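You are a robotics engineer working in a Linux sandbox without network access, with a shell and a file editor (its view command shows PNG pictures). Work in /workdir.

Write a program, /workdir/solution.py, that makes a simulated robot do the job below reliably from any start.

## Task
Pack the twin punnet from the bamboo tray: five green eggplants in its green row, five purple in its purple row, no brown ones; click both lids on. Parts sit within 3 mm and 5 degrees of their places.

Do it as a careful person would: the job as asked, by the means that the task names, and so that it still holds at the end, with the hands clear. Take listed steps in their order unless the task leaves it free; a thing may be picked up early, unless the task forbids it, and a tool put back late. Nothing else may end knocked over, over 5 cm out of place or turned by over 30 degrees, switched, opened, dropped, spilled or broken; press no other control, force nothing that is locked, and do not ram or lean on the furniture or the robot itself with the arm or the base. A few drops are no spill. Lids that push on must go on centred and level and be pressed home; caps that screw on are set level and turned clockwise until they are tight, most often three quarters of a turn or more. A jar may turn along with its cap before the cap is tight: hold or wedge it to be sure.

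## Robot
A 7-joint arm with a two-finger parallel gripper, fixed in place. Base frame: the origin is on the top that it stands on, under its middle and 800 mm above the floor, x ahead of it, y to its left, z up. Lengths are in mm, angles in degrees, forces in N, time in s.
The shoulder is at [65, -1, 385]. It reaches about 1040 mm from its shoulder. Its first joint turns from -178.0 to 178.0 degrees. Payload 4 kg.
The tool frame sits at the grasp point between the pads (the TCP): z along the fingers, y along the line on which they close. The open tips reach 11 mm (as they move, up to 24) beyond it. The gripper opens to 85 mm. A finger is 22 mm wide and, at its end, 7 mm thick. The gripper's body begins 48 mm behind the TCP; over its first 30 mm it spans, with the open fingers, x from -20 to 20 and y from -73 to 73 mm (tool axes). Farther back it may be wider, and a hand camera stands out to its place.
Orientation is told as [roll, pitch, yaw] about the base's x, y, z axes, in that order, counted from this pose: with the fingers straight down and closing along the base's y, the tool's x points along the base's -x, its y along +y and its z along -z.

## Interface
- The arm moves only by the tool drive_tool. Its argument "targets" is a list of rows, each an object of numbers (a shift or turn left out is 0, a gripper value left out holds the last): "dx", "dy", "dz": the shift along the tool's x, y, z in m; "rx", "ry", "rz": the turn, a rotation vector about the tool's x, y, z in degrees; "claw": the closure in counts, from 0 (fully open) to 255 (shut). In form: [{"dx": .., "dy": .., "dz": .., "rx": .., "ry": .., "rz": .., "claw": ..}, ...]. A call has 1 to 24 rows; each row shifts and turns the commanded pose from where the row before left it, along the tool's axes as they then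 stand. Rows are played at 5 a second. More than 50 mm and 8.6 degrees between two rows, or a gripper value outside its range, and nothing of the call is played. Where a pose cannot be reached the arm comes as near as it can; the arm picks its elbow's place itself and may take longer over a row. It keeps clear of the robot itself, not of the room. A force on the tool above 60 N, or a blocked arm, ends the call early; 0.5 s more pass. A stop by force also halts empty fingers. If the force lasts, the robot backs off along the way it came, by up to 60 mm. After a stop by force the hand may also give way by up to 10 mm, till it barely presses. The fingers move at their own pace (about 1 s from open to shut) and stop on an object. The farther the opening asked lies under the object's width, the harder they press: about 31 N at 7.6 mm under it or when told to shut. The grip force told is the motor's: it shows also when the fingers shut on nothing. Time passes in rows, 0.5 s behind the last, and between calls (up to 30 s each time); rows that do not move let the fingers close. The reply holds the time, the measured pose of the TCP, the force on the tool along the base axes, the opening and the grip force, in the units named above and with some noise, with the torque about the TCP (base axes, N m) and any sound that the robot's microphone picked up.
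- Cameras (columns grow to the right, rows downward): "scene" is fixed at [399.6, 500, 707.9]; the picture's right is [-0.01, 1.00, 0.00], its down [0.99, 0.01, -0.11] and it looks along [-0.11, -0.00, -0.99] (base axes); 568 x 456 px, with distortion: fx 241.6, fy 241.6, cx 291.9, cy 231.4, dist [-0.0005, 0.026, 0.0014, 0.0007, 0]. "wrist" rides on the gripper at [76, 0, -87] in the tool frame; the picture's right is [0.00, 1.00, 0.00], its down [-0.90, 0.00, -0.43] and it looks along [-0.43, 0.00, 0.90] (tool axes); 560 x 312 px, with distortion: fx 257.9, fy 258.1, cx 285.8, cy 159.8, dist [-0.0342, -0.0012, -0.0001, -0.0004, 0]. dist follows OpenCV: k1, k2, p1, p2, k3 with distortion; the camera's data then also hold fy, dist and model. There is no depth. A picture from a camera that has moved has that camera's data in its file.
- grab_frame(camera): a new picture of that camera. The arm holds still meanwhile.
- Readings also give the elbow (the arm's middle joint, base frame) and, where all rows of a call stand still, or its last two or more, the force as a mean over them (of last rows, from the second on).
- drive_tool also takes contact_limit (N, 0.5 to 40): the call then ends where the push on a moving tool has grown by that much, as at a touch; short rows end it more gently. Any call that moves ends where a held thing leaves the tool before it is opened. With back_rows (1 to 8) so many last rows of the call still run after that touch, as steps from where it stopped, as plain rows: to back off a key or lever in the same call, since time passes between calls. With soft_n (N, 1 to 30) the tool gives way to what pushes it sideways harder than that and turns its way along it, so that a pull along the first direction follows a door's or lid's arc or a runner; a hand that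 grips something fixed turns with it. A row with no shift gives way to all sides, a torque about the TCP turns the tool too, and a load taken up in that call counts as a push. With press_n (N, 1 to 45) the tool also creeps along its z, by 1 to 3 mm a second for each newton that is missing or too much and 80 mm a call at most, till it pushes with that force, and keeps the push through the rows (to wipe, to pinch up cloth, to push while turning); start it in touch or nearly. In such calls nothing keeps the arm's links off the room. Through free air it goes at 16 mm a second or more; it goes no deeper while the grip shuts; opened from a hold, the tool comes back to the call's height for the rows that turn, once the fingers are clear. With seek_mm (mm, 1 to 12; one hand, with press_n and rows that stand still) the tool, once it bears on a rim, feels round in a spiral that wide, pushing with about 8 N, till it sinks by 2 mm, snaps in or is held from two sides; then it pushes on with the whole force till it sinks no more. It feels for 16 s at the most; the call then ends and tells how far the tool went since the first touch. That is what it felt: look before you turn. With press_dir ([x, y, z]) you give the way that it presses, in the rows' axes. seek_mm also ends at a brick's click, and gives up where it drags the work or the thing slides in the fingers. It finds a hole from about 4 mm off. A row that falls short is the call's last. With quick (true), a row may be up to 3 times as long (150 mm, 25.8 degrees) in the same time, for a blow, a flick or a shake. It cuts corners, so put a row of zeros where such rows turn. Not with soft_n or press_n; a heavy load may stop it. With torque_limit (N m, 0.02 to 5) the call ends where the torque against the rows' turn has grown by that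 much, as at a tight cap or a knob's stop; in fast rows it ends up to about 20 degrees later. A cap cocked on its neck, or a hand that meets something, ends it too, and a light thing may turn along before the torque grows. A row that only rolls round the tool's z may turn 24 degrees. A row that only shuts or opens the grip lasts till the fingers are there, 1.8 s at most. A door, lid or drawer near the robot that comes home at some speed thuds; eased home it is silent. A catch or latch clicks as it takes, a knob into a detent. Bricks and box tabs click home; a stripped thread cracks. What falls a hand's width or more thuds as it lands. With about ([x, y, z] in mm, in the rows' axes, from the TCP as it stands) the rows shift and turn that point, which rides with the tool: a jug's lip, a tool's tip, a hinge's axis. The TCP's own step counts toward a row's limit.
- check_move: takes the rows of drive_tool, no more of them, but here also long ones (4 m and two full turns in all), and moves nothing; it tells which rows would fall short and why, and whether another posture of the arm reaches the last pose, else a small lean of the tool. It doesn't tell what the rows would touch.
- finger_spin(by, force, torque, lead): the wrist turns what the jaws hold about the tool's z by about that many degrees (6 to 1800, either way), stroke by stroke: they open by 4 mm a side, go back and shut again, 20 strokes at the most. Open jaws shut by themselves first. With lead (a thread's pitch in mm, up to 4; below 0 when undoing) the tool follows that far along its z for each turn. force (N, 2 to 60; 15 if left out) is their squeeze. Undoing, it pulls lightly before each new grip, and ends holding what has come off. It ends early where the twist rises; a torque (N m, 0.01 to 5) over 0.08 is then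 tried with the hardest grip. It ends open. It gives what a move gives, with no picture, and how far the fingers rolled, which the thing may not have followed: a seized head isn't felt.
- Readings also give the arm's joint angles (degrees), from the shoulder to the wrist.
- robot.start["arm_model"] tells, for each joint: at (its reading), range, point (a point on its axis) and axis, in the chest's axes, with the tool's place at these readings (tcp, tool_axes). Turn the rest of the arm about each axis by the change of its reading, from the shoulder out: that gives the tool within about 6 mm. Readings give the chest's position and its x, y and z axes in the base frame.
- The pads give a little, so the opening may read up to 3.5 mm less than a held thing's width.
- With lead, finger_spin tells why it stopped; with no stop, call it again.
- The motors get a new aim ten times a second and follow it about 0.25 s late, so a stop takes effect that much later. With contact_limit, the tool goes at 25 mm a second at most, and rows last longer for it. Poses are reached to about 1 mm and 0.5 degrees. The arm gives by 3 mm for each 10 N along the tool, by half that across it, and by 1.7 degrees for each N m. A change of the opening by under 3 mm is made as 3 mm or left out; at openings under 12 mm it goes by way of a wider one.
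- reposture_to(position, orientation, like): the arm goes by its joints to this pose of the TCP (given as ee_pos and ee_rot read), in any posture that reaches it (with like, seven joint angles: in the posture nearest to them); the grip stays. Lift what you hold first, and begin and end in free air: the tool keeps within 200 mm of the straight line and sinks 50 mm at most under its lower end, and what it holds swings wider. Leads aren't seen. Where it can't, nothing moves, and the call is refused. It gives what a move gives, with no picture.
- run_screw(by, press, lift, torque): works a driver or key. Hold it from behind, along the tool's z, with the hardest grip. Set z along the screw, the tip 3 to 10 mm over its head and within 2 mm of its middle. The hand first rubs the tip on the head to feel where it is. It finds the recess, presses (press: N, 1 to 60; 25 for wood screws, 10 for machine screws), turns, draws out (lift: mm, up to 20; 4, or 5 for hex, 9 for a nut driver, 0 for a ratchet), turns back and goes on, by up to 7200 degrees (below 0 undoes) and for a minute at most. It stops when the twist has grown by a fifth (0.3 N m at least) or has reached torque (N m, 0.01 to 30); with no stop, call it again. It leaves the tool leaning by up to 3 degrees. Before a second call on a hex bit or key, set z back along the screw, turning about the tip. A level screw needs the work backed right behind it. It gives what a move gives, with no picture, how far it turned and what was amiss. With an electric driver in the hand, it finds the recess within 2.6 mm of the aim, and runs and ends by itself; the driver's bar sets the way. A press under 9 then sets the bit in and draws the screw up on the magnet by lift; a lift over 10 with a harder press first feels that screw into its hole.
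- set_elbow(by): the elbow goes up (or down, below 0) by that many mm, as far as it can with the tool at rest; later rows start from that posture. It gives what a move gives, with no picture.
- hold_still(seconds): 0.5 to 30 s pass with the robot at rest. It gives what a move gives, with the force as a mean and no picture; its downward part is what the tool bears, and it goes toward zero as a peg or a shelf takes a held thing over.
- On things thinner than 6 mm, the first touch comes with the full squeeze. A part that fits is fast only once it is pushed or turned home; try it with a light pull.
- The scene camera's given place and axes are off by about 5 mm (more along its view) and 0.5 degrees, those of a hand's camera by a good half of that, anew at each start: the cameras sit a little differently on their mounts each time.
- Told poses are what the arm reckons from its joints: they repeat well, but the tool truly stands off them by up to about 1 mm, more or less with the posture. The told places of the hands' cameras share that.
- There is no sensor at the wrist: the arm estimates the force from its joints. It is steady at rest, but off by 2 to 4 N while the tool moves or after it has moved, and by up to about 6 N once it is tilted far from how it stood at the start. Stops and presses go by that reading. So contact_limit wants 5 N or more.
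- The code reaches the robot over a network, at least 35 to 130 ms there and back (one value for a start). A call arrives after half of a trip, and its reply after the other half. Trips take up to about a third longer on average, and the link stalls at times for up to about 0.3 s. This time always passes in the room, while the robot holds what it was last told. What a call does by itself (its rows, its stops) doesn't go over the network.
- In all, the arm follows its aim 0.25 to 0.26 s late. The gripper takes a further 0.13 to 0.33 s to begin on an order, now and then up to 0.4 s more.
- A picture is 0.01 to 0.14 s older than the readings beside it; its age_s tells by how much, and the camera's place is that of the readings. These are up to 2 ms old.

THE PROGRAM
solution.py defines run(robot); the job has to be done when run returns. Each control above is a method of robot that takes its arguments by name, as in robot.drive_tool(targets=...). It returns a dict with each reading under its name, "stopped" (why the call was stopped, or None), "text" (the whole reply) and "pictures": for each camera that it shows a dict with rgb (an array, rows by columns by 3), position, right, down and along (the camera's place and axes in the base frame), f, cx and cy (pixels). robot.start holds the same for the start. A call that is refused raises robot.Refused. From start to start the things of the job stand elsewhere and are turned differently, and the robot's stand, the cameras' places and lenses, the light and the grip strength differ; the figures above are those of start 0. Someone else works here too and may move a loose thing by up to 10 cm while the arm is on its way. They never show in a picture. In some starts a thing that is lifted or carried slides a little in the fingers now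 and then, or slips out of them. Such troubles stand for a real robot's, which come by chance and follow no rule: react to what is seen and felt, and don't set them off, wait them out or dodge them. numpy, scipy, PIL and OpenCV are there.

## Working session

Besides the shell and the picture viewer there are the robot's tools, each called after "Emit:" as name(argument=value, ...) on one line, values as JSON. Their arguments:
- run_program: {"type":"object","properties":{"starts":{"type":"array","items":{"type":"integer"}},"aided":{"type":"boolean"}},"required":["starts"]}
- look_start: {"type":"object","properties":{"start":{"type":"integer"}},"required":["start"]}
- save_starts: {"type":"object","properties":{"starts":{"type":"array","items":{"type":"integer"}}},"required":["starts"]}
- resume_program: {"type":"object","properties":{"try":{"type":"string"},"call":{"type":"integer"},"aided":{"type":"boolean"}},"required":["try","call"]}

Start 0 reads:
clock: 0.0
ee_pos: [117.0, 530.6, 259.1]
ee_rot: [0.0, 0.0, 0.0]
ft_force: [0.0, 0.0, 0.0]
ft_torque: [0.0, 0.0, 0.0]
width: 85.2
grip_force: 0.1
joint angles: [79.2, 38.1, -7.8, 80.5, 5.5, 61.8, 92.0]
elbow: [114.0, 253.0, 715.9]
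chest position: [-0.1, -0.0, 384.9]
chest axes: [[1.0, 0.0002, 0.0], [-0.0002, 1.0, 0.0], [0.0, 0.0, 1.0]]
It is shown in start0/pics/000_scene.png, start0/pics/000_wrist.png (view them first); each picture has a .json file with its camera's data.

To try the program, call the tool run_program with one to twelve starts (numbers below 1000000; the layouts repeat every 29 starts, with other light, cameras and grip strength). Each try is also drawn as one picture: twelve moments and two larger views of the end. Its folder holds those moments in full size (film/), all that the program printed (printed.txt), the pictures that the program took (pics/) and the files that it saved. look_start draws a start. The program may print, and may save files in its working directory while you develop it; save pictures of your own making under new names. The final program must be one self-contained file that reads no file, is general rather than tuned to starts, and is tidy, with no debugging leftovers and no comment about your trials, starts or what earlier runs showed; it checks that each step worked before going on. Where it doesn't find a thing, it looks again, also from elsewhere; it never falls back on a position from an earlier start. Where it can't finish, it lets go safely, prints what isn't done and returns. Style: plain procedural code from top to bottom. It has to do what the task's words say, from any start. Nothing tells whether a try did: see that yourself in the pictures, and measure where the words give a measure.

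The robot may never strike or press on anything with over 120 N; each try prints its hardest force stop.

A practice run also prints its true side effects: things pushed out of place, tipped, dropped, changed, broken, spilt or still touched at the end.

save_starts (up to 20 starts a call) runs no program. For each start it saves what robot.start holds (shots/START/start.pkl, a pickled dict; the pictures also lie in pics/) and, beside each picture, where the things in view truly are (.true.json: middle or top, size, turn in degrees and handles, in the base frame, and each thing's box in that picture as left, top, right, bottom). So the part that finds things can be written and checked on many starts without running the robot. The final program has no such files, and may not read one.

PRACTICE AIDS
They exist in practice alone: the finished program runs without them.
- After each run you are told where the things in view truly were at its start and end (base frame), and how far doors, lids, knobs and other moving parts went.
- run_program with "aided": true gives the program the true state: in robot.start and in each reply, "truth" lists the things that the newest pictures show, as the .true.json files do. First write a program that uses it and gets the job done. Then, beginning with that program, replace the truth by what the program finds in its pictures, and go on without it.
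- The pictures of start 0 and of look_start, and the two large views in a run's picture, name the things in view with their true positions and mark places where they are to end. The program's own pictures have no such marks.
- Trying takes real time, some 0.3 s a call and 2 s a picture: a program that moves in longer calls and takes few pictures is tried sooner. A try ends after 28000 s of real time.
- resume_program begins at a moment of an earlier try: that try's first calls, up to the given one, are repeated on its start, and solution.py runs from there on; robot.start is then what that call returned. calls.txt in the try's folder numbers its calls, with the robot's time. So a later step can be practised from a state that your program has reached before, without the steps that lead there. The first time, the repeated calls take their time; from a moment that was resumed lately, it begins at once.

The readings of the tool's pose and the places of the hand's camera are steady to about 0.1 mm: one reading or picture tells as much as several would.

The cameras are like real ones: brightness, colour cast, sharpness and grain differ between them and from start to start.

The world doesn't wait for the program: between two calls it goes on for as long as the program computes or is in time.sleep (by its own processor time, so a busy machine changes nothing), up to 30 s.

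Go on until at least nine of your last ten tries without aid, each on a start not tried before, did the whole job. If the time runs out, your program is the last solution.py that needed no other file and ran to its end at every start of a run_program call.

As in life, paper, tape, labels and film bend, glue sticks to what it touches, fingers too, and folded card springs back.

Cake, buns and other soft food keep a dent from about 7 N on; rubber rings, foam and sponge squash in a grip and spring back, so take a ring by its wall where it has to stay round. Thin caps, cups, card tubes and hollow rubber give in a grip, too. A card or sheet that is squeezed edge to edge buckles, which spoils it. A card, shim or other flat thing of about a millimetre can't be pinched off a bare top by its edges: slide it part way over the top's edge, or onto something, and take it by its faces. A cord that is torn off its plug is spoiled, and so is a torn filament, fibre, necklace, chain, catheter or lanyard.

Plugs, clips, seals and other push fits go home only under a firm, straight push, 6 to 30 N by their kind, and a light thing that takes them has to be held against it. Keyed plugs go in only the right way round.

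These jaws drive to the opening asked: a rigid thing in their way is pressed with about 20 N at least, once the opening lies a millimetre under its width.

```bash
cd /workdir; ls -laR . | head -50; cat start0/pics/*.json; nproc; free -g; python3 -c "import cv2, scipy, numpy; print(cv2.__version__, scipy.__version__, numpy.__version__)"; pip list 2>/dev/null
```

```text
.:
total 16
drwxr-xr-x  4 agent agent 4096 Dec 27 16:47 .
drwxr-xr-x 22 root  root  4096 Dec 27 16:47 ..
drwxr-xr-x  2 agent agent 4096 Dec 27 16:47 pics
drwxr-xr-x  3 agent agent 4096 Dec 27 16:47 start0

./pics:
total 8
drwxr-xr-x 2 agent agent 4096 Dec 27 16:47 .
drwxr-xr-x 4 agent agent 4096 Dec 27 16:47 ..

./start0:
total 12
drwxr-xr-x 3 agent agent 4096 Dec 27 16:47 .
drwxr-xr-x 4 agent agent 4096 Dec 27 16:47 ..
drwxr-xr-x 2 agent agent 4096 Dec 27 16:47 pics

./start0/pics:
total 640
drwxr-xr-x 2 agent agent   4096 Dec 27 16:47 .
drwxr-xr-x 3 agent agent   4096 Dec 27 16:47 ..
-rw-r--r-- 1 agent agent    271 Jan  1  1970 000_scene.json
-rw-r--r-- 1 agent agent 394976 Jan  1  1970 000_scene.png
-rw-r--r-- 1 agent agent    274 Jan  1  1970 000_wrist.json
-rw-r--r-- 1 agent agent 238124 Jan  1  1970 000_wrist.png
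{"position": [399.6, 500.0, 707.9], "right": [-0.0144, 0.9999, 0.0], "down": [0.9939, 0.0144, -0.1095], "along": [-0.1095, -0.0016, -0.994], "f": 241.6, "cx": 291.9, "cy": 231.4, "fy": 241.6, "dist": [-0.0005, 0.026, 0.0014, 0.0007, 0], "model": "radial", "age_s": 0.058}{"position": [40.1, 530.1, 344.9], "right": [0.0012, 1.0, -0.0022], "down": [0.9026, -0.0002, 0.4304], "along": [0.4304, -0.0025, -0.9026], "f": 257.9, "cx": 285.8, "cy": 159.8, "fy": 258.1, "dist": [-0.0342, -0.0012, -0.0001, -0.0004, 0], "model": "radial", "age_s": 0.049}2
               total        used        free      shared  buff/cache   available
Mem:               3           0           3           0           0           3
Swap:              0           0           0
4.12.0 1.16.1 2.3.5
```

View /workdir/start0/pics/000_scene.png

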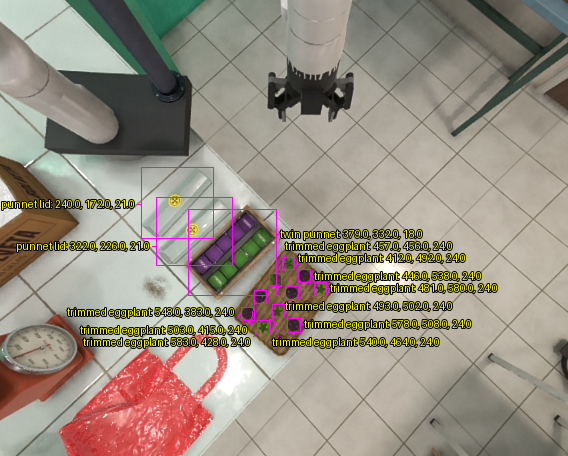

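View /workdir/start0/pics/000_wrist.png

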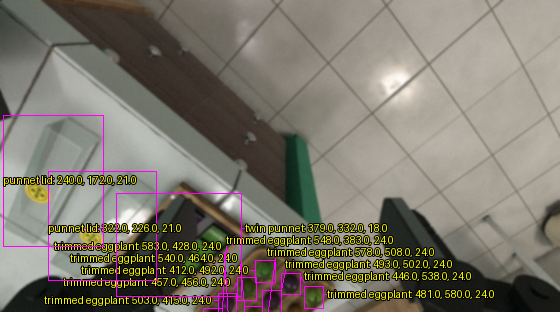

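Emit:
save_starts(starts=[0,1,2,3,4,5,6,7,8,9,10,11,12,13,14,15,16,17,18,19])

```text
shots/0: start.pkl, pics/000_scene.true.json, pics/000_wrist.true.json
shots/1: start.pkl, pics/000_scene.true.json, pics/000_wrist.true.json
shots/2: start.pkl, pics/000_scene.true.json, pics/000_wrist.true.json
shots/3: start.pkl, pics/000_scene.true.json, pics/000_wrist.true.json
shots/4: start.pkl, pics/000_scene.true.json, pics/000_wrist.true.json
shots/5: start.pkl, pics/000_scene.true.json, pics/000_wrist.true.json
shots/6: start.pkl, pics/000_scene.true.json, pics/000_wrist.true.json
shots/7: start.pkl, pics/000_scene.true.json, pics/000_wrist.true.json
shots/8: start.pkl, pics/000_scene.true.json, pics/000_wrist.true.json
shots/9: start.pkl, pics/000_scene.true.json, pics/000_wrist.true.json
shots/10: start.pkl, pics/000_scene.true.json, pics/000_wrist.true.json
shots/11: start.pkl, pics/000_scene.true.json, pics/000_wrist.true.json
shots/12: start.pkl, pics/000_scene.true.json, pics/000_wrist.true.json
shots/13: start.pkl, pics/000_scene.true.json, pics/000_wrist.true.json
shots/14: start.pkl, pics/000_scene.true.json, pics/000_wrist.true.json
start 15: the simulator could not run this start; take another
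shots/16: start.pkl, pics/000_scene.true.json, pics/000_wrist.true.json
shots/17: start.pkl, pics/000_scene.true.json, pics/000_wrist.true.json
shots/18: start.pkl, pics/000_scene.true.json, pics/000_wrist.true.json
shots/19: start.pkl, pics/000_scene.true.json, pics/000_wrist.true.json
```

Emit:
look_start(start=1)

```text
clock: 0.0
ee_pos: [192.1, 514.0, 266.9]
ee_rot: [0.0, 0.0, 0.0]
ft_force: [0.0, 0.0, 0.0]
ft_torque: [0.0, 0.0, 0.0]
width: 85.2
grip_force: 0.0
joint angles: [73.3, 36.9, -3.7, 80.6, 2.6, 62.5, 102.5]
elbow: [137.9, 240.1, 721.0]
chest position: [0.0, 0.1, 384.9]
chest axes: [[1.0, 0.0002, 0.0], [-0.0002, 1.0, 0.0], [0.0, 0.0, 1.0]]
pictures: runs/002_start1/pics/000_scene.png, runs/002_start1/pics/000_wrist.png
```

```bash
cd /workdir; ls shots/0 shots/0/pics runs/*; cat shots/0/pics/000_scene.true.json; echo; python3 -c "
import pickle
d=pickle.load(open('shots/0/start.pkl','rb'))
for k,v in d.items():
    if k=='pictures':
        for c,p in v.items():
            print(c,{a:(b if a!='rgb' else b.shape) for a,b in p.items()})
    else: print(k,repr(v))
"
```

```text
runs/002_start1:
pics

shots/0:
pics
start.pkl

shots/0/pics:
000_scene.json
000_scene.png
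000_scene.true.json
000_wrist.json
000_wrist.png
000_wrist.true.json
{"time_s": 0.0, "things": [{"name": "trimmed eggplant", "centre": [481.0, 580.0, 24.0], "size": [35.0, 34.0, 39.0], "yaw": 18.0, "tilt": 3, "foot_top_z": [4.0, 45.0], "box": [314, 282, 326, 295]}, {"name": "trimmed eggplant", "centre": [446.0, 538.0, 24.0], "size": [35.0, 34.0, 39.0], "yaw": 158.0, "tilt": 3, "foot_top_z": [4.0, 45.0], "box": [298, 269, 310, 282]}, {"name": "trimmed eggplant", "centre": [412.0, 492.0, 24.0], "size": [35.0, 34.0, 39.0], "yaw": -17.0, "tilt": 3, "foot_top_z": [4.0, 45.0], "box": [282, 257, 294, 269]}, {"name": "trimmed eggplant", "centre": [493.0, 502.0, 24.0], "size": [35.0, 34.0, 39.0], "yaw": 52.0, "tilt": 3, "foot_top_z": [4.0, 45.0], "box": [285, 286, 298, 299]}, {"name": "trimmed eggplant", "centre": [457.0, 456.0, 24.0], "size": [35.0, 34.0, 39.0], "yaw": 44.0, "tilt": 3, "foot_top_z": [4.0, 45.0], "box": [269, 273, 281, 286]}, {"name": "trimmed eggplant", "centre": [578.0, 508.0, 24.0], "size": [35.0, 34.0, 39.0], "yaw": -97.0, "tilt": 3, "foot_top_z": [4.0, 45.0], "box": [287, 318, 300, 332]}, {"name": "trimmed eggplant", "centre": [540.0, 464.0, 24.0], "size": [35.0, 34.0, 39.0], "yaw": -44.0, "tilt": 3, "foot_top_z": [4.0, 45.0], "box": [272, 304, 284, 317]}, {"name": "trimmed eggplant", "centre": [503.0, 415.0, 24.0], "size": [35.0, 34.0, 39.0], "yaw": 130.0, "tilt": 3, "foot_top_z": [4.0, 45.0], "box": [254, 290, 266, 303]}, {"name": "trimmed eggplant", "centre": [583.0, 428.0, 24.0], "size": [35.0, 34.0, 39.0], "yaw": -157.0, "tilt": 3, "foot_top_z": [4.0, 45.0], "box": [257, 320, 270, 333]}, {"name": "trimmed eggplant", "centre": [548.0, 383.0, 24.0], "size": [35.0, 34.0, 39.0], "yaw": -131.0, "tilt": 3, "foot_top_z": [4.0, 45.0], "box": [241, 307, 254, 320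]}, {"name": "punnet lid", "centre": [322.0, 226.0, 21.0], "size": [53.0, 223.0, 41.0], "yaw": -135.0, "tilt": 0, "foot_top_z": [0.0, 41.0], "box": [156, 197, 232, 265]}, {"name": "punnet lid", "centre": [240.0, 172.0, 21.0], "size": [53.0, 223.0, 41.0], "yaw": -130.0, "tilt": 0, "foot_top_z": [0.0, 41.0], "box": [141, 167, 213, 238]}, {"name": "twin punnet", "centre": [379.0, 332.0, 18.0], "size": [119.0, 227.0, 17.0], "yaw": -135.0, "tilt": 0, "foot_top_z": [9.0, 26.0], "box": [188, 209, 276, 295]}]}
stopped None
text 'clock: 0.0\nee_pos: [117.0, 530.6, 259.1]\nee_rot: [0.0, 0.0, 0.0]\nft_force: [0.0, 0.0, 0.0]\nft_torque: [0.0, 0.0, 0.0]\nwidth: 85.2\ngrip_force: 0.1\njoint angles: [79.2, 38.1, -7.8, 80.5, 5.5, 61.8, 92.0]\nelbow: [114.0, 253.0, 715.9]\nchest position: [-0.1, -0.0, 384.9]\nchest axes: [[1.0, 0.0002, 0.0], [-0.0002, 1.0, 0.0], [0.0, 0.0, 1.0]]'
clock 0.0
ee_pos [117.0, 530.6, 259.1]
ee_rot [0.0, 0.0, 0.0]
ft_force [0.0, 0.0, 0.0]
ft_torque [0.0, 0.0, 0.0]
width 85.2
grip_force 0.1
joint angles [79.2, 38.1, -7.8, 80.5, 5.5, 61.8, 92.0]
elbow [114.0, 253.0, 715.9]
chest position [-0.1, -0.0, 384.9]
chest axes [[1.0, 0.0002, 0.0], [-0.0002, 1.0, 0.0], [0.0, 0.0, 1.0]]
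scene {'position': array([399.6, 500. , 707.9]), 'right': array([-0.0144,  0.9999,  0.    ]), 'down': array([ 0.9939,  0.0144, -0.1095]), 'along': array([-0.1095, -0.0016, -0.994 ]), 'f': 241.6, 'cx': 291.9, 'cy': 231.4, 'fy': 241.6, 'dist': array([-0.0005,  0.026 ,  0.0014,  0.0007,  0.    ]), 'model': 'radial', 'age_s': 0.058, 'rgb': (456, 568, 3)}
wrist {'position': array([ 40.1, 530.1, 344.9]), 'right': array([ 0.0012,  1.    , -0.0022]), 'down': array([ 9.026e-01, -2.000e-04,  4.304e-01]), 'along': array([ 0.4304, -0.0025, -0.9026]), 'f': 257.9, 'cx': 285.8, 'cy': 159.8, 'fy': 258.1, 'dist': array([-0.0342, -0.0012, -0.0001, -0.0004,  0.    ]), 'model': 'radial', 'age_s': 0.049, 'rgb': (312, 560, 3)}
arm_model {'at': [79.19, 38.1, -7.83, 80.47, 5.49, 61.83, 92.01], 'range': [[-175.0, 175.0], [-126.0, 126.0], [-175.0, 175.0], [2.0, 145.0], [-175.0, 175.0], [-117.0, 117.0], [-175.0, 175.0]], 'point': [[60.0, 0.0, -128.3], [65.3, -1.0, 0.0], [95.9, 125.3, 165.6], [113.9, 253.3, 331.7], [114.1, 437.4, 233.7], [117.2, 530.7, 183.7], [117.1, 530.6, 16.2]], 'axis': [[0.0, 0.0, 1.0], [-0.9823, 0.1875, 0.0], [-0.1157, -0.606, -0.787], [-0.9932, 0.0805, 0.0841], [-0.0314, -0.8807, 0.4726], [-0.9994, 0.0354, -0.0002], [-0.0002, 0.0005, 1.0]], 'slides': [False, False, False, False, False, False, False], 'tcp': [117.1, 530.6, -125.8], 'tool_axes': [[-1.0, 0.0003, -0.0002], [0.0003, 1.0, -0.0005], [0.0002, -0.0005, -1.0]]}
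```

View /workdir/runs/002_start1/pics/000_scene.png

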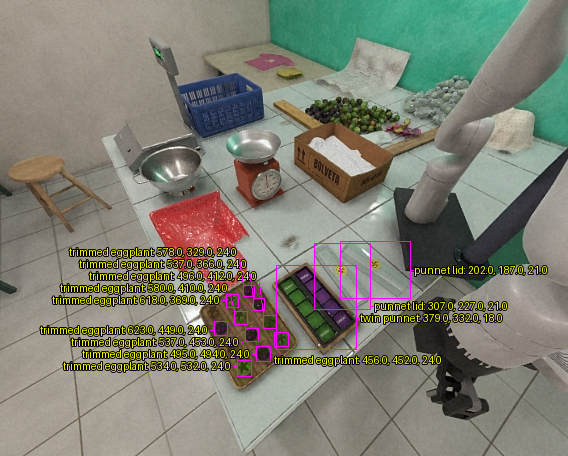

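Emit:
save_starts(starts=[20,21,22,23,24,25,26,27,28,44])

```text
shots/20: start.pkl, pics/000_scene.true.json, pics/000_wrist.true.json
shots/21: start.pkl, pics/000_scene.true.json, pics/000_wrist.true.json
shots/22: start.pkl, pics/000_scene.true.json, pics/000_wrist.true.json
shots/23: start.pkl, pics/000_scene.true.json, pics/000_wrist.true.json
shots/24: start.pkl, pics/000_scene.true.json, pics/000_wrist.true.json
shots/25: start.pkl, pics/000_scene.true.json, pics/000_wrist.true.json
shots/26: start.pkl, pics/000_scene.true.json, pics/000_wrist.true.json
shots/27: start.pkl, pics/000_scene.true.json, pics/000_wrist.true.json
shots/28: start.pkl, pics/000_scene.true.json, pics/000_wrist.true.json
shots/44: start.pkl, pics/000_scene.true.json, pics/000_wrist.true.json
```

```bash
cd /workdir; mkdir -p dev; cat > dev/over.py <<'E'
import pickle,json,glob,os,numpy as np,cv2
S=sorted(int(s) for s in os.listdir('shots') if os.path.exists(f'shots/{s}/start.pkl'))
tiles=[]
for s in S:
    d=pickle.load(open(f'shots/{s}/start.pkl','rb'))
    t=json.load(open(f'shots/{s}/pics/000_scene.true.json'))['things']
    p=d['pictures']['scene'];w=d['pictures']['wrist']
    eg=[x for x in t if 'egg' in x['name']]
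    print(s,d['ee_pos'],d['ee_rot'],'cam',p['position'],p['along'].round(2),p['f'],p['rgb'].shape,'w',w['f'],w['rgb'].shape, w['position']-d['ee_pos'])
    print('    ',len(eg),np.mean([e['centre'] for e in eg],0).round(),set(tuple(e['size']) for e in eg),[(x['name'],x['centre'],x['yaw'],x['size']) for x in t if 'egg' not in x['name']])
    b=np.array([x['box'] for x in t]);l,tp,r,bt=b[:,0].min()-15,b[:,1].min()-15,b[:,2].max()+15,b[:,3].max()+15
    im=p['rgb'][max(tp,0):bt,max(l,0):r]
    k=min(480/im.shape[1],400/im.shape[0])
    im=cv2.resize(im,None,fx=k,fy=k,interpolation=cv2.INTER_CUBIC)
    T=np.zeros((400,480,3),np.uint8);T[:im.shape[0],:im.shape[1]]=im[:400,:480]
    cv2.putText(T,str(s),(5,25),0,1,(255,255,0),2)
    tiles.append(T)
while len(tiles)%12: tiles.append(np.zeros_like(tiles[0]))
for i in range(0,len(tiles),12):
    M=np.vstack([np.hstack(tiles[i+j*4:i+j*4+4]) for j in range(3)])
    cv2.imwrite(f'dev/over{i//12}.png',M[...,::-1])
E
python3 dev/over.py
```

```text
0 [117.0, 530.6, 259.1] [0.0, 0.0, 0.0] cam [399.6 500.  707.9] [-0.11 -0.   -0.99] 241.6 (456, 568, 3) w 257.9 (312, 560, 3) [-76.9  -0.5  85.8]
     10 [504. 477.  24.] {(35.0, 34.0, 39.0)} [('punnet lid', [322.0, 226.0, 21.0], -135.0, [53.0, 223.0, 41.0]), ('punnet lid', [240.0, 172.0, 21.0], -130.0, [53.0, 223.0, 41.0]), ('twin punnet', [379.0, 332.0, 18.0], -135.0, [119.0, 227.0, 17.0])]
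1 [192.1, 514.0, 266.9] [0.0, 0.0, 0.0] cam [400.3 647.8 708.6] [ 0.1  -0.63 -0.77] 246.5 (456, 568, 3) w 257.9 (312, 560, 3) [-75.7  -0.3  86.5]
     10 [545. 427.  24.] {(35.0, 34.0, 39.0)} [('punnet lid', [307.0, 227.0, 21.0], -141.0, [53.0, 223.0, 41.0]), ('punnet lid', [202.0, 187.0, 21.0], -125.0, [53.0, 223.0, 41.0]), ('twin punnet', [379.0, 332.0, 18.0], -135.0, [119.0, 227.0, 17.0])]
2 [559.8, -125.1, 312.8] [0.0, 0.0, 0.0] cam [ 222.  -498.3  548.9] [ 0.56  0.47 -0.68] 253.4 (456, 568, 3) w 257.9 (312, 560, 3) [-76.7  -1.   86.2]
     12 [704. -28.  24.] {(35.0, 34.0, 39.0)} [('punnet lid', [372.0, -58.0, 21.0], 180.0, [53.0, 223.0, 41.0]), ('punnet lid', [273.0, -47.0, 21.0], 174.0, [53.0, 223.0, 41.0]), ('twin punnet', [503.0, -33.0, 18.0], 180.0, [119.0, 227.0, 17.0]), ('bamboo tray', [703.0, -29.0, 8.0], 175.0, [186.0, 250.0, 16.0])]
3 [527.4, 61.1, 281.2] [0.0, 0.0, 0.0] cam [ 52.4 499.4 548.9] [ 0.69 -0.18 -0.7 ] 258.6 (456, 568, 3) w 257.9 (312, 560, 3) [-76.3   0.9  86.2]Traceback (most recent call last):
  File "/workdir/dev/over.py", line 10, in <module>
    print('    ',len(eg),np.mean([e['centre'] for e in eg],0).round(),set(tuple(e['size']) for e in eg),[(x['name'],x['centre'],x['yaw'],x['size']) for x in t if 'egg' not in x['name']])
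                                                                                                                                ~^^^^^^^
KeyError: 'yaw'
```

View /workdir/dev/over0.png

```text
The path /workdir/dev/over0.png does not exist. Please provide a valid path.
```

```bash
cd /workdir; sed -i "s/x\['yaw'\],x\['size'\])/x.get('yaw'))/; s/,set(tuple(e\['size'\]) for e in eg)/,set(tuple(e.get('size',())) for e in eg)/" dev/over.py; python3 dev/over.py; cat shots/3/pics/000_scene.true.json
```

```text
0 [117.0, 530.6, 259.1] [0.0, 0.0, 0.0] cam [399.6 500.  707.9] [-0.11 -0.   -0.99] 241.6 (456, 568, 3) w 257.9 (312, 560, 3) [-76.9  -0.5  85.8]
     10 [504. 477.  24.] {(35.0, 34.0, 39.0)} [('punnet lid', [322.0, 226.0, 21.0], -135.0), ('punnet lid', [240.0, 172.0, 21.0], -130.0), ('twin punnet', [379.0, 332.0, 18.0], -135.0)]
1 [192.1, 514.0, 266.9] [0.0, 0.0, 0.0] cam [400.3 647.8 708.6] [ 0.1  -0.63 -0.77] 246.5 (456, 568, 3) w 257.9 (312, 560, 3) [-75.7  -0.3  86.5]
     10 [545. 427.  24.] {(35.0, 34.0, 39.0)} [('punnet lid', [307.0, 227.0, 21.0], -141.0), ('punnet lid', [202.0, 187.0, 21.0], -125.0), ('twin punnet', [379.0, 332.0, 18.0], -135.0)]
2 [559.8, -125.1, 312.8] [0.0, 0.0, 0.0] cam [ 222.  -498.3  548.9] [ 0.56  0.47 -0.68] 253.4 (456, 568, 3) w 257.9 (312, 560, 3) [-76.7  -1.   86.2]
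     12 [704. -28.  24.] {(35.0, 34.0, 39.0)} [('punnet lid', [372.0, -58.0, 21.0], 180.0), ('punnet lid', [273.0, -47.0, 21.0], 174.0), ('twin punnet', [503.0, -33.0, 18.0], 180.0), ('bamboo tray', [703.0, -29.0, 8.0], 175.0)]
3 [527.4, 61.1, 281.2] [0.0, 0.0, 0.0] cam [ 52.4 499.4 548.9] [ 0.69 -0.18 -0.7 ] 258.6 (456, 568, 3) w 257.9 (312, 560, 3) [-76.3   0.9  86.2]
     10 [554. 494.  24.] {(35.0, 34.0, 39.0)} [('punnet lid', [380.0, 237.0, 21.0], -130.0), ('punnet lid', [242.0, 231.0, 21.0], -137.0), ('scale bowl', [693.0, -99.0, 212.0], -135.0), ('scale needle', [644.0, -50.0, 94.0], None), ('dial scale cradle', [693.0, -99.0, 185.0], None), ('zero screw', [635.0, -157.0, 110.0], None)]
4 [179.4, 512.8, 279.4] [0.0, 0.0, 0.0] cam [400.2 648.7 708.1] [ 0.04 -0.39 -0.92] 230.2 (456, 568, 3) w 257.9 (312, 560, 3) [-76.1  -0.4  86.1]
     10 [513. 441.  24.] {(35.0, 34.0, 39.0)} [('punnet lid', [273.0, 255.0, 21.0], -131.0), ('punnet lid', [219.0, 152.0, 21.0], -133.0), ('twin punnet', [379.0, 332.0, 18.0], -135.0), ('bamboo tray', [526.0, 444.0, 8.0], -136.0)]
5 [261.6, 463.7, 317.5] [0.1, 0.0, 0.0] cam [ 398.8 -498.   708.7] [-0.34  0.56 -0.75] 217.8 (456, 568, 3) w 257.9 (312, 560, 3) [-76.4  -0.9  86.1]
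     11 [537. 435.  24.] {(35.0, 34.0, 39.0)} [('punnet lid', [291.0, 235.0, 21.0], -137.0), ('punnet lid', [204.0, 180.0, 21.0], -131.0), ('twin punnet', [379.0, 332.0, 18.0], -135.0), ('bamboo tray', [546.0, 431.0, 8.0], -141.0)]
6 [498.3, 217.2, 267.7] [0.0, 0.0, 0.0] cam [ 51.4 498.  708.8] [ 0.39 -0.57 -0.72] 254.2 (456, 568, 3) w 257.9 (312, 560, 3) [-75.5  -0.8  85.4]
     11 [517. 483.  24.] {(35.0, 34.0, 39.0)} [('punnet lid', [293.0, 235.0, 21.0], -134.0), ('punnet lid', [245.0, 107.0, 21.0], -139.0), ('twin punnet', [379.0, 332.0, 18.0], -135.0), ('scale needle', [608.0, -85.0, 94.0], None), ('bamboo tray', [519.0, 487.0, 8.0], -139.0)]
{"time_s": 0.0, "things": [{"name": "trimmed eggplant", "centre": [528.0, 597.0, 24.0], "size": [35.0, 34.0, 39.0], "yaw": 19.0, "tilt": 3, "foot_top_z": [4.0, 45.0], "box": [203, 252, 217, 265]}, {"name": "trimmed eggplant", "centre": [494.0, 554.0, 24.0], "size": [35.0, 34.0, 39.0], "yaw": 159.0, "tilt": 3, "foot_top_z": [4.0, 45.0], "box": [221, 258, 235, 272]}, {"name": "trimmed eggplant", "centre": [461.0, 508.0, 24.0], "size": [35.0, 34.0, 39.0], "yaw": -15.0, "tilt": 3, "foot_top_z": [4.0, 45.0], "box": [241, 264, 254, 278]}, {"name": "trimmed eggplant", "centre": [542.0, 519.0, 24.0], "size": [35.0, 34.0, 39.0], "yaw": 54.0, "tilt": 3, "foot_top_z": [4.0, 45.0], "box": [232, 243, 246, 256]}, {"name": "trimmed eggplant", "centre": [507.0, 473.0, 24.0], "size": [35.0, 34.0, 39.0], "yaw": 46.0, "tilt": 3, "foot_top_z": [4.0, 45.0], "box": [252, 248, 264, 261]}, {"name": "trimmed eggplant", "centre": [627.0, 528.0, 24.0], "size": [35.0, 34.0, 39.0], "yaw": -96.0, "tilt": 3, "foot_top_z": [4.0, 45.0], "box": [227, 223, 239, 235]}, {"name": "trimmed eggplant", "centre": [590.0, 483.0, 24.0], "size": [35.0, 34.0, 39.0], "yaw":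 -42.0, "tilt": 3, "foot_top_z": [4.0, 45.0], "box": [243, 228, 256, 240]}, {"name": "trimmed eggplant", "centre": [554.0, 433.0, 24.0], "size": [35.0, 34.0, 39.0], "yaw": 131.0, "tilt": 3, "foot_top_z": [4.0, 45.0], "box": [264, 234, 275, 247]}, {"name": "trimmed eggplant", "centre": [634.0, 448.0, 24.0], "size": [35.0, 34.0, 39.0], "yaw": -156.0, "tilt": 3, "foot_top_z": [4.0, 45.0], "box": [254, 216, 265, 228]}, {"name": "trimmed eggplant", "centre": [600.0, 402.0, 24.0], "size": [35.0, 34.0, 39.0], "yaw": -130.0, "tilt": 3, "foot_top_z": [4.0, 45.0], "box": [271, 222, 282, 233]}, {"name": "punnet lid", "centre": [380.0, 237.0, 21.0], "size": [53.0, 223.0, 41.0], "yaw": -130.0, "tilt": 0, "foot_top_z": [0.0, 41.0], "box": [335, 238, 381, 321]}, {"name": "punnet lid", "centre": [242.0, 231.0, 21.0], "size": [53.0, 223.0, 41.0], "yaw": -137.0, "tilt": 0, "foot_top_z": [0.0, 41.0], "box": [357, 279, 419, 387]}, {"name": "scale bowl", "centre": [693.0, -99.0, 212.0], "size": [196.0, 191.0, 43.0], "yaw": -135.0, "tilt": 0, "foot_top_z": [190.0, 233.0], "box": [397, 115, 469, 150]}, {"name": "scale needle", "centre": [644.0, -50.0, 94.0], "moves": "turns", "axis": [0.71, -0.71, 0.0], "pivot": [643.0, -49.0, 88.0], "now": -0.0, "shut_open": [-60.0, 410.0], "box": [408, 164, 417, 183]}, {"name": "dial scale cradle", "centre": [693.0, -99.0, 185.0], "moves": "slides", "axis": [0.0, 0.0, -1.0], "now": -0.0, "shut_open": [-2.0, 16.0], "box": [400, 136, 453, 152]}, {"name": "zero screw", "centre": [635.0, -157.0, 110.0], "moves": "turns", "axis": [-0.71, -0.71, 0.0], "pivot": [643.0, -148.0, 110.0], "now": 0.0, "shut_open": [-150.0, 150.0], "box": [439, 165, 448, 175]}]}Traceback (most recent call last):
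  File "/workdir/dev/over.py", line 11, in <module>
    b=np.array([x['box'] for x in t]);l,tp,r,bt=b[:,0].min()-15,b[:,1].min()-15,b[:,2].max()+15,b[:,3].max()+15
                ~^^^^^^^
KeyError: 'box'
```

View /workdir/dev/over0.png

```text
The path /workdir/dev/over0.png does not exist. Please provide a valid path.
```

```bash
cd /workdir; sed -i "s/\['things'\]/['things']; t=[x for x in t if any(k in x['name'] for k in ('egg','punnet','bamboo'))]/; s/for x in t\]);l/for x in t if 'box' in x]);l/" dev/over.py; python3 dev/over.py
```

```text
0 [117.0, 530.6, 259.1] [0.0, 0.0, 0.0] cam [399.6 500.  707.9] [-0.11 -0.   -0.99] 241.6 (456, 568, 3) w 257.9 (312, 560, 3) [-76.9  -0.5  85.8]
     10 [504. 477.  24.] {(35.0, 34.0, 39.0)} [('punnet lid', [322.0, 226.0, 21.0], -135.0), ('punnet lid', [240.0, 172.0, 21.0], -130.0), ('twin punnet', [379.0, 332.0, 18.0], -135.0)]
1 [192.1, 514.0, 266.9] [0.0, 0.0, 0.0] cam [400.3 647.8 708.6] [ 0.1  -0.63 -0.77] 246.5 (456, 568, 3) w 257.9 (312, 560, 3) [-75.7  -0.3  86.5]
     10 [545. 427.  24.] {(35.0, 34.0, 39.0)} [('punnet lid', [307.0, 227.0, 21.0], -141.0), ('punnet lid', [202.0, 187.0, 21.0], -125.0), ('twin punnet', [379.0, 332.0, 18.0], -135.0)]
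2 [559.8, -125.1, 312.8] [0.0, 0.0, 0.0] cam [ 222.  -498.3  548.9] [ 0.56  0.47 -0.68] 253.4 (456, 568, 3) w 257.9 (312, 560, 3) [-76.7  -1.   86.2]
     12 [704. -28.  24.] {(35.0, 34.0, 39.0)} [('punnet lid', [372.0, -58.0, 21.0], 180.0), ('punnet lid', [273.0, -47.0, 21.0], 174.0), ('twin punnet', [503.0, -33.0, 18.0], 180.0), ('bamboo tray', [703.0, -29.0, 8.0], 175.0)]
3 [527.4, 61.1, 281.2] [0.0, 0.0, 0.0] cam [ 52.4 499.4 548.9] [ 0.69 -0.18 -0.7 ] 258.6 (456, 568, 3) w 257.9 (312, 560, 3) [-76.3   0.9  86.2]
     10 [554. 494.  24.] {(35.0, 34.0, 39.0)} [('punnet lid', [380.0, 237.0, 21.0], -130.0), ('punnet lid', [242.0, 231.0, 21.0], -137.0)]
4 [179.4, 512.8, 279.4] [0.0, 0.0, 0.0] cam [400.2 648.7 708.1] [ 0.04 -0.39 -0.92] 230.2 (456, 568, 3) w 257.9 (312, 560, 3) [-76.1  -0.4  86.1]
     10 [513. 441.  24.] {(35.0, 34.0, 39.0)} [('punnet lid', [273.0, 255.0, 21.0], -131.0), ('punnet lid', [219.0, 152.0, 21.0], -133.0), ('twin punnet', [379.0, 332.0, 18.0], -135.0), ('bamboo tray', [526.0, 444.0, 8.0], -136.0)]
5 [261.6, 463.7, 317.5] [0.1, 0.0, 0.0] cam [ 398.8 -498.   708.7] [-0.34  0.56 -0.75] 217.8 (456, 568, 3) w 257.9 (312, 560, 3) [-76.4  -0.9  86.1]
     11 [537. 435.  24.] {(35.0, 34.0, 39.0)} [('punnet lid', [291.0, 235.0, 21.0], -137.0), ('punnet lid', [204.0, 180.0, 21.0], -131.0), ('twin punnet', [379.0, 332.0, 18.0], -135.0), ('bamboo tray', [546.0, 431.0, 8.0], -141.0)]
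6 [498.3, 217.2, 267.7] [0.0, 0.0, 0.0] cam [ 51.4 498.  708.8] [ 0.39 -0.57 -0.72] 254.2 (456, 568, 3) w 257.9 (312, 560, 3) [-75.5  -0.8  85.4]
     11 [517. 483.  24.] {(35.0, 34.0, 39.0)} [('punnet lid', [293.0, 235.0, 21.0], -134.0), ('punnet lid', [245.0, 107.0, 21.0], -139.0), ('twin punnet', [379.0, 332.0, 18.0], -135.0), ('bamboo tray', [519.0, 487.0, 8.0], -139.0)]
7 [18.6, 450.0, 262.4] [0.0, 0.0, 0.0] cam [398.7 499.6 708.1] [-0.37 -0.1  -0.92] 267.5 (456, 568, 3) w 257.9 (312, 560, 3) [-75.5   0.   85.8]
     10 [423. 415.  24.] {(35.0, 34.0, 39.0)} [('punnet lid', [270.0, 126.0, 21.0], -139.0), ('punnet lid', [211.0, 56.0, 21.0], -130.0), ('twin punnet', [308.0, 262.0, 18.0], -135.0)]
8 [520.4, -156.8, 322.2] [0.0, -0.1, 0.0] cam [222.2 498.8 708.8] [ 0.63 -0.32 -0.71] 248.7 (456, 568, 3) w 257.9 (312, 560, 3) [-76.4   0.4  86.3]
     10 [735.  24.  24.] {(35.0, 34.0, 39.0)} [('punnet lid', [434.0, 15.0, 21.0], 179.0), ('punnet lid', [303.0, 42.0, 21.0], 154.0), ('twin punnet', [553.0, 17.0, 18.0], 180.0)]
9 [161.5, 430.3, 318.8] [0.0, 0.0, 0.1] cam [400.3 648.9 708. ] [ 0.07 -0.33 -0.94] 239.4 (456, 568, 3) w 257.9 (312, 560, 3) [-76.2  -0.8  86.1]
     10 [558. 490.  24.] {(35.0, 34.0, 39.0)} [('punnet lid', [343.0, 259.0, 21.0], -132.0), ('punnet lid', [327.0, 134.0, 21.0], -145.0), ('twin punnet', [414.0, 368.0, 18.0], -135.0)]
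10 [540.0, 63.7, 334.3] [0.0, -0.1, 0.0] cam [400.8 498.7 708.2] [ 0.22 -0.38 -0.9 ] 240.7 (456, 568, 3) w 257.9 (312, 560, 3) [-75.7  -0.8  85.9]
     10 [524. 518.  24.] {(35.0, 34.0, 39.0)} [('punnet lid', [297.0, 295.0, 21.0], -137.0), ('punnet lid', [202.0, 228.0, 21.0], -128.0)]
11 [377.9, 333.2, 255.3] [0.0, 0.0, 0.0] cam [221.7 498.7 548.5] [ 0.48 -0.36 -0.8 ] 277.3 (456, 568, 3) w 257.9 (312, 560, 3) [-75.9   0.6  86.3]
     12 [546. 464.  24.] {(35.0, 34.0, 39.0)} [('punnet lid', [294.0, 244.0, 21.0], -137.0), ('punnet lid', [245.0, 116.0, 21.0], -142.0), ('twin punnet', [379.0, 332.0, 18.0], -135.0), ('bamboo tray', [546.0, 463.0, 8.0], -140.0)]
12 [344.5, 291.9, 328.4] [0.0, 0.0, 0.0] cam [ 52.1 648.1 709.3] [ 0.59 -0.54 -0.6 ] 299.7 (456, 568, 3) w 257.9 (312, 560, 3) [-77.    0.   86.1]
     11 [529. 462.  24.] {(35.0, 34.0, 39.0)} [('punnet lid', [293.0, 229.0, 21.0], -133.0), ('punnet lid', [249.0, 142.0, 21.0], -145.0), ('twin punnet', [379.0, 332.0, 18.0], -135.0), ('bamboo tray', [539.0, 459.0, 8.0], -131.0)]
13 [538.8, 70.7, 251.5] [-0.1, 0.0, 0.0] cam [ 52.3 499.6 548.8] [ 0.67 -0.12 -0.73] 223.9 (456, 568, 3) w 257.9 (312, 560, 3) [-76.7   1.   86.2]
     10 [579. 464.  24.] {(35.0, 34.0, 39.0)} [('punnet lid', [325.0, 282.0, 21.0], -131.0), ('punnet lid', [217.0, 215.0, 21.0], -111.0)]
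14 [341.2, 280.2, 251.6] [0.0, 0.0, 0.0] cam [ 400.6 -497.8  708.6] [ 0.17  0.62 -0.77] 242.8 (456, 568, 3) w 257.9 (312, 560, 3) [-76.7   0.7  86.3]
     10 [706.  40.  24.] {(35.0, 34.0, 39.0)} [('punnet lid', [365.0, 95.0, 21.0], -180.0), ('punnet lid', [250.0, 31.0, 21.0], 180.0), ('twin punnet', [503.0, 67.0, 18.0], -180.0)]
16 [525.3, -138.3, 353.5] [0.0, 0.0, 0.0] cam [400.7 497.4 709.1] [ 0.2  -0.74 -0.64] 230.7 (456, 568, 3) w 257.9 (312, 560, 3) [-75.5  -0.3  86.2]
     12 [710. -17.  24.] {(35.0, 34.0, 39.0)} [('punnet lid', [364.0, -81.0, 21.0], -180.0), ('punnet lid', [265.0, -37.0, 21.0], -176.0), ('twin punnet', [503.0, -33.0, 18.0], 180.0), ('bamboo tray', [709.0, -18.0, 8.0], -178.0)]
17 [369.2, 332.9, 346.4] [0.0, 0.0, 0.0] cam [ 51.8 499.4 708.4] [ 0.5  -0.18 -0.84] 288.7 (456, 568, 3) w 257.9 (312, 560, 3) [-77.   -0.5  86.2]
     12 [516. 424.  24.] {(35.0, 34.0, 39.0)} [('punnet lid', [259.0, 211.0, 21.0], -139.0), ('punnet lid', [206.0, 86.0, 21.0], -112.0), ('twin punnet', [344.0, 297.0, 18.0], -135.0), ('bamboo tray', [517.0, 423.0, 8.0], -136.0)]
18 [448.7, 99.9, 353.8] [0.0, 0.0, 0.0] cam [221.3 498.5 708.4] [ 0.36 -0.43 -0.83] 247.6 (456, 568, 3) w 257.9 (312, 560, 3) [-75.8  -0.6  86.1]
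     10 [444. 438.  24.] {(35.0, 34.0, 39.0)} [('punnet lid', [249.0, 211.0, 21.0], -141.0), ('punnet lid', [219.0, 116.0, 21.0], -136.0), ('twin punnet', [344.0, 297.0, 18.0], -135.0)]
19 [542.3, 43.5, 312.2] [0.0, -0.1, 0.1] cam [ 51.4 647.6 709. ] [ 0.38 -0.66 -0.65] 260.9 (456, 568, 3) w 257.9 (312, 560, 3) [-75.6  -0.1  85.9]
     10 [524. 438.  24.] {(35.0, 34.0, 39.0)} [('punnet lid', [267.0, 256.0, 21.0], -132.0), ('punnet lid', [240.0, 142.0, 21.0], -128.0)]
20 [433.7, 327.5, 248.3] [0.0, 0.0, 0.0] cam [221.6 499.2 548.3] [ 0.47 -0.23 -0.85] 252.0 (456, 568, 3) w 257.9 (312, 560, 3) [-75.6   0.3  86. ]
     12 [552. 450.  24.] {(35.0, 34.0, 39.0)} [('punnet lid', [269.0, 257.0, 21.0], 45.0), ('punnet lid', [217.0, 135.0, 21.0], -140.0), ('twin punnet', [379.0, 332.0, 18.0], -135.0), ('bamboo tray', [552.0, 449.0, 8.0], -132.0)]
21 [290.5, 366.9, 252.9] [0.1, 0.0, 0.0] cam [ 401.4 -647.1  549.9] [ 0.4   0.83 -0.4 ] 226.8 (456, 568, 3) w 257.9 (312, 560, 3) [-76.7   0.8  86. ]
     10 [697.  94.  24.] {(35.0, 34.0, 39.0)} [('punnet lid', [383.0, 60.0, 21.0], -177.0), ('punnet lid', [271.0, 18.0, 21.0], 167.0), ('twin punnet', [503.0, 67.0, 18.0], 180.0)]
22 [501.4, 209.5, 353.3] [0.0, 0.0, 0.0] cam [220.6 647.5 549. ] [ 0.18 -0.72 -0.67] 207.8 (456, 568, 3) w 257.9 (312, 560, 3) [-75.7   0.7  86.1]
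     10 [527. 510.  24.] {(35.0, 34.0, 39.0)} [('punnet lid', [277.0, 346.0, 21.0], -136.0), ('punnet lid', [243.0, 196.0, 21.0], -116.0), ('twin punnet', [379.0, 403.0, 18.0], -135.0)]
23 [518.8, -161.4, 345.9] [0.0, 0.0, 0.0] cam [399.3 647.1 709.5] [-0.22 -0.82 -0.53] 228.7 (456, 568, 3) w 257.9 (312, 560, 3) [-77.2   0.1  86.2]
     10 [709.  23.  24.] {(35.0, 34.0, 39.0)} [('punnet lid', [376.0, 41.0, 21.0], 176.0), ('punnet lid', [247.0, 58.0, 21.0], -178.0), ('twin punnet', [503.0, 67.0, 18.0], -180.0)]
24 [433.3, 327.8, 304.3] [0.0, 0.0, 0.0] cam [221.1 648.6 708.3] [ 0.31 -0.4  -0.87] 301.7 (456, 568, 3) w 257.9 (312, 560, 3) [-76.4   0.9  86.3]
     12 [522. 467.  24.] {(35.0, 34.0, 39.0)} [('punnet lid', [294.0, 231.0, 21.0], -132.0), ('punnet lid', [217.0, 172.0, 21.0], -131.0), ('twin punnet', [379.0, 332.0, 18.0], -135.0), ('bamboo tray', [522.0, 466.0, 8.0], -129.0)]
25 [409.5, 110.7, 311.0] [0.0, 0.0, 0.0] cam [220.4 648.3 708.2] [ 0.11 -0.49 -0.86] 219.6 (456, 568, 3) w 257.9 (312, 560, 3) [-75.6   0.2  85.7]
     10 [518. 473.  24.] {(35.0, 34.0, 39.0)} [('punnet lid', [282.0, 254.0, 21.0], -133.0), ('punnet lid', [197.0, 159.0, 21.0], -109.0), ('twin punnet', [379.0, 332.0, 18.0], -135.0)]
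26 [348.6, 365.7, 292.7] [0.0, 0.0, -0.1] cam [ 50.2 648.6 708.1] [ 0.04 -0.4  -0.92] 226.0 (456, 568, 3) w 257.9 (312, 560, 3) [-75.4  -0.3  86.2]
     12 [497. 499.  24.] {(35.0, 34.0, 39.0)} [('punnet lid', [297.0, 223.0, 21.0], -125.0), ('punnet lid', [130.0, 216.0, 21.0], 36.0), ('twin punnet', [344.0, 368.0, 18.0], -135.0), ('bamboo tray', [497.0, 498.0, 8.0], -144.0)]
27 [200.3, 444.8, 259.1] [0.0, 0.0, 0.0] cam [399.3 648.7 708.1] [-0.18 -0.37 -0.91] 277.0 (456, 568, 3) w 257.9 (312, 560, 3) [-76.5   0.6  86. ]
     11 [530. 434.  24.] {(35.0, 34.0, 39.0)} [('punnet lid', [322.0, 204.0, 21.0], -135.0), ('punnet lid', [215.0, 142.0, 21.0], -157.0), ('twin punnet', [379.0, 332.0, 18.0], -135.0), ('bamboo tray', [539.0, 431.0, 8.0], -135.0)]
28 [300.3, 358.5, 282.7] [0.0, 0.0, 0.0] cam [ 51.1 647.7 708.8] [ 0.32 -0.63 -0.71] 269.2 (456, 568, 3) w 257.9 (312, 560, 3) [-76.8  -0.7  86. ]
     12 [544. 457.  24.] {(35.0, 34.0, 39.0)} [('punnet lid', [316.0, 226.0, 21.0], -136.0), ('punnet lid', [229.0, 172.0, 21.0], -141.0), ('twin punnet', [379.0, 332.0, 18.0], -135.0), ('bamboo tray', [544.0, 456.0, 8.0], -128.0)]
44 [243.2, 402.6, 250.2] [0.0, 0.0, 0.0] cam [400.  499.2 547.8] [ 0.   -0.2  -0.98] 232.7 (456, 568, 3) w 257.9 (312, 560, 3) [-75.7  -0.2  86.2]
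     11 [541. 445.  24.] {(35.0, 34.0, 39.0)} [('punnet lid', [296.0, 227.0, 21.0], -137.0), ('punnet lid', [213.0, 180.0, 21.0], -135.0), ('twin punnet', [379.0, 332.0, 18.0], -135.0), ('bamboo tray', [551.0, 442.0, 8.0], -135.0)]
```

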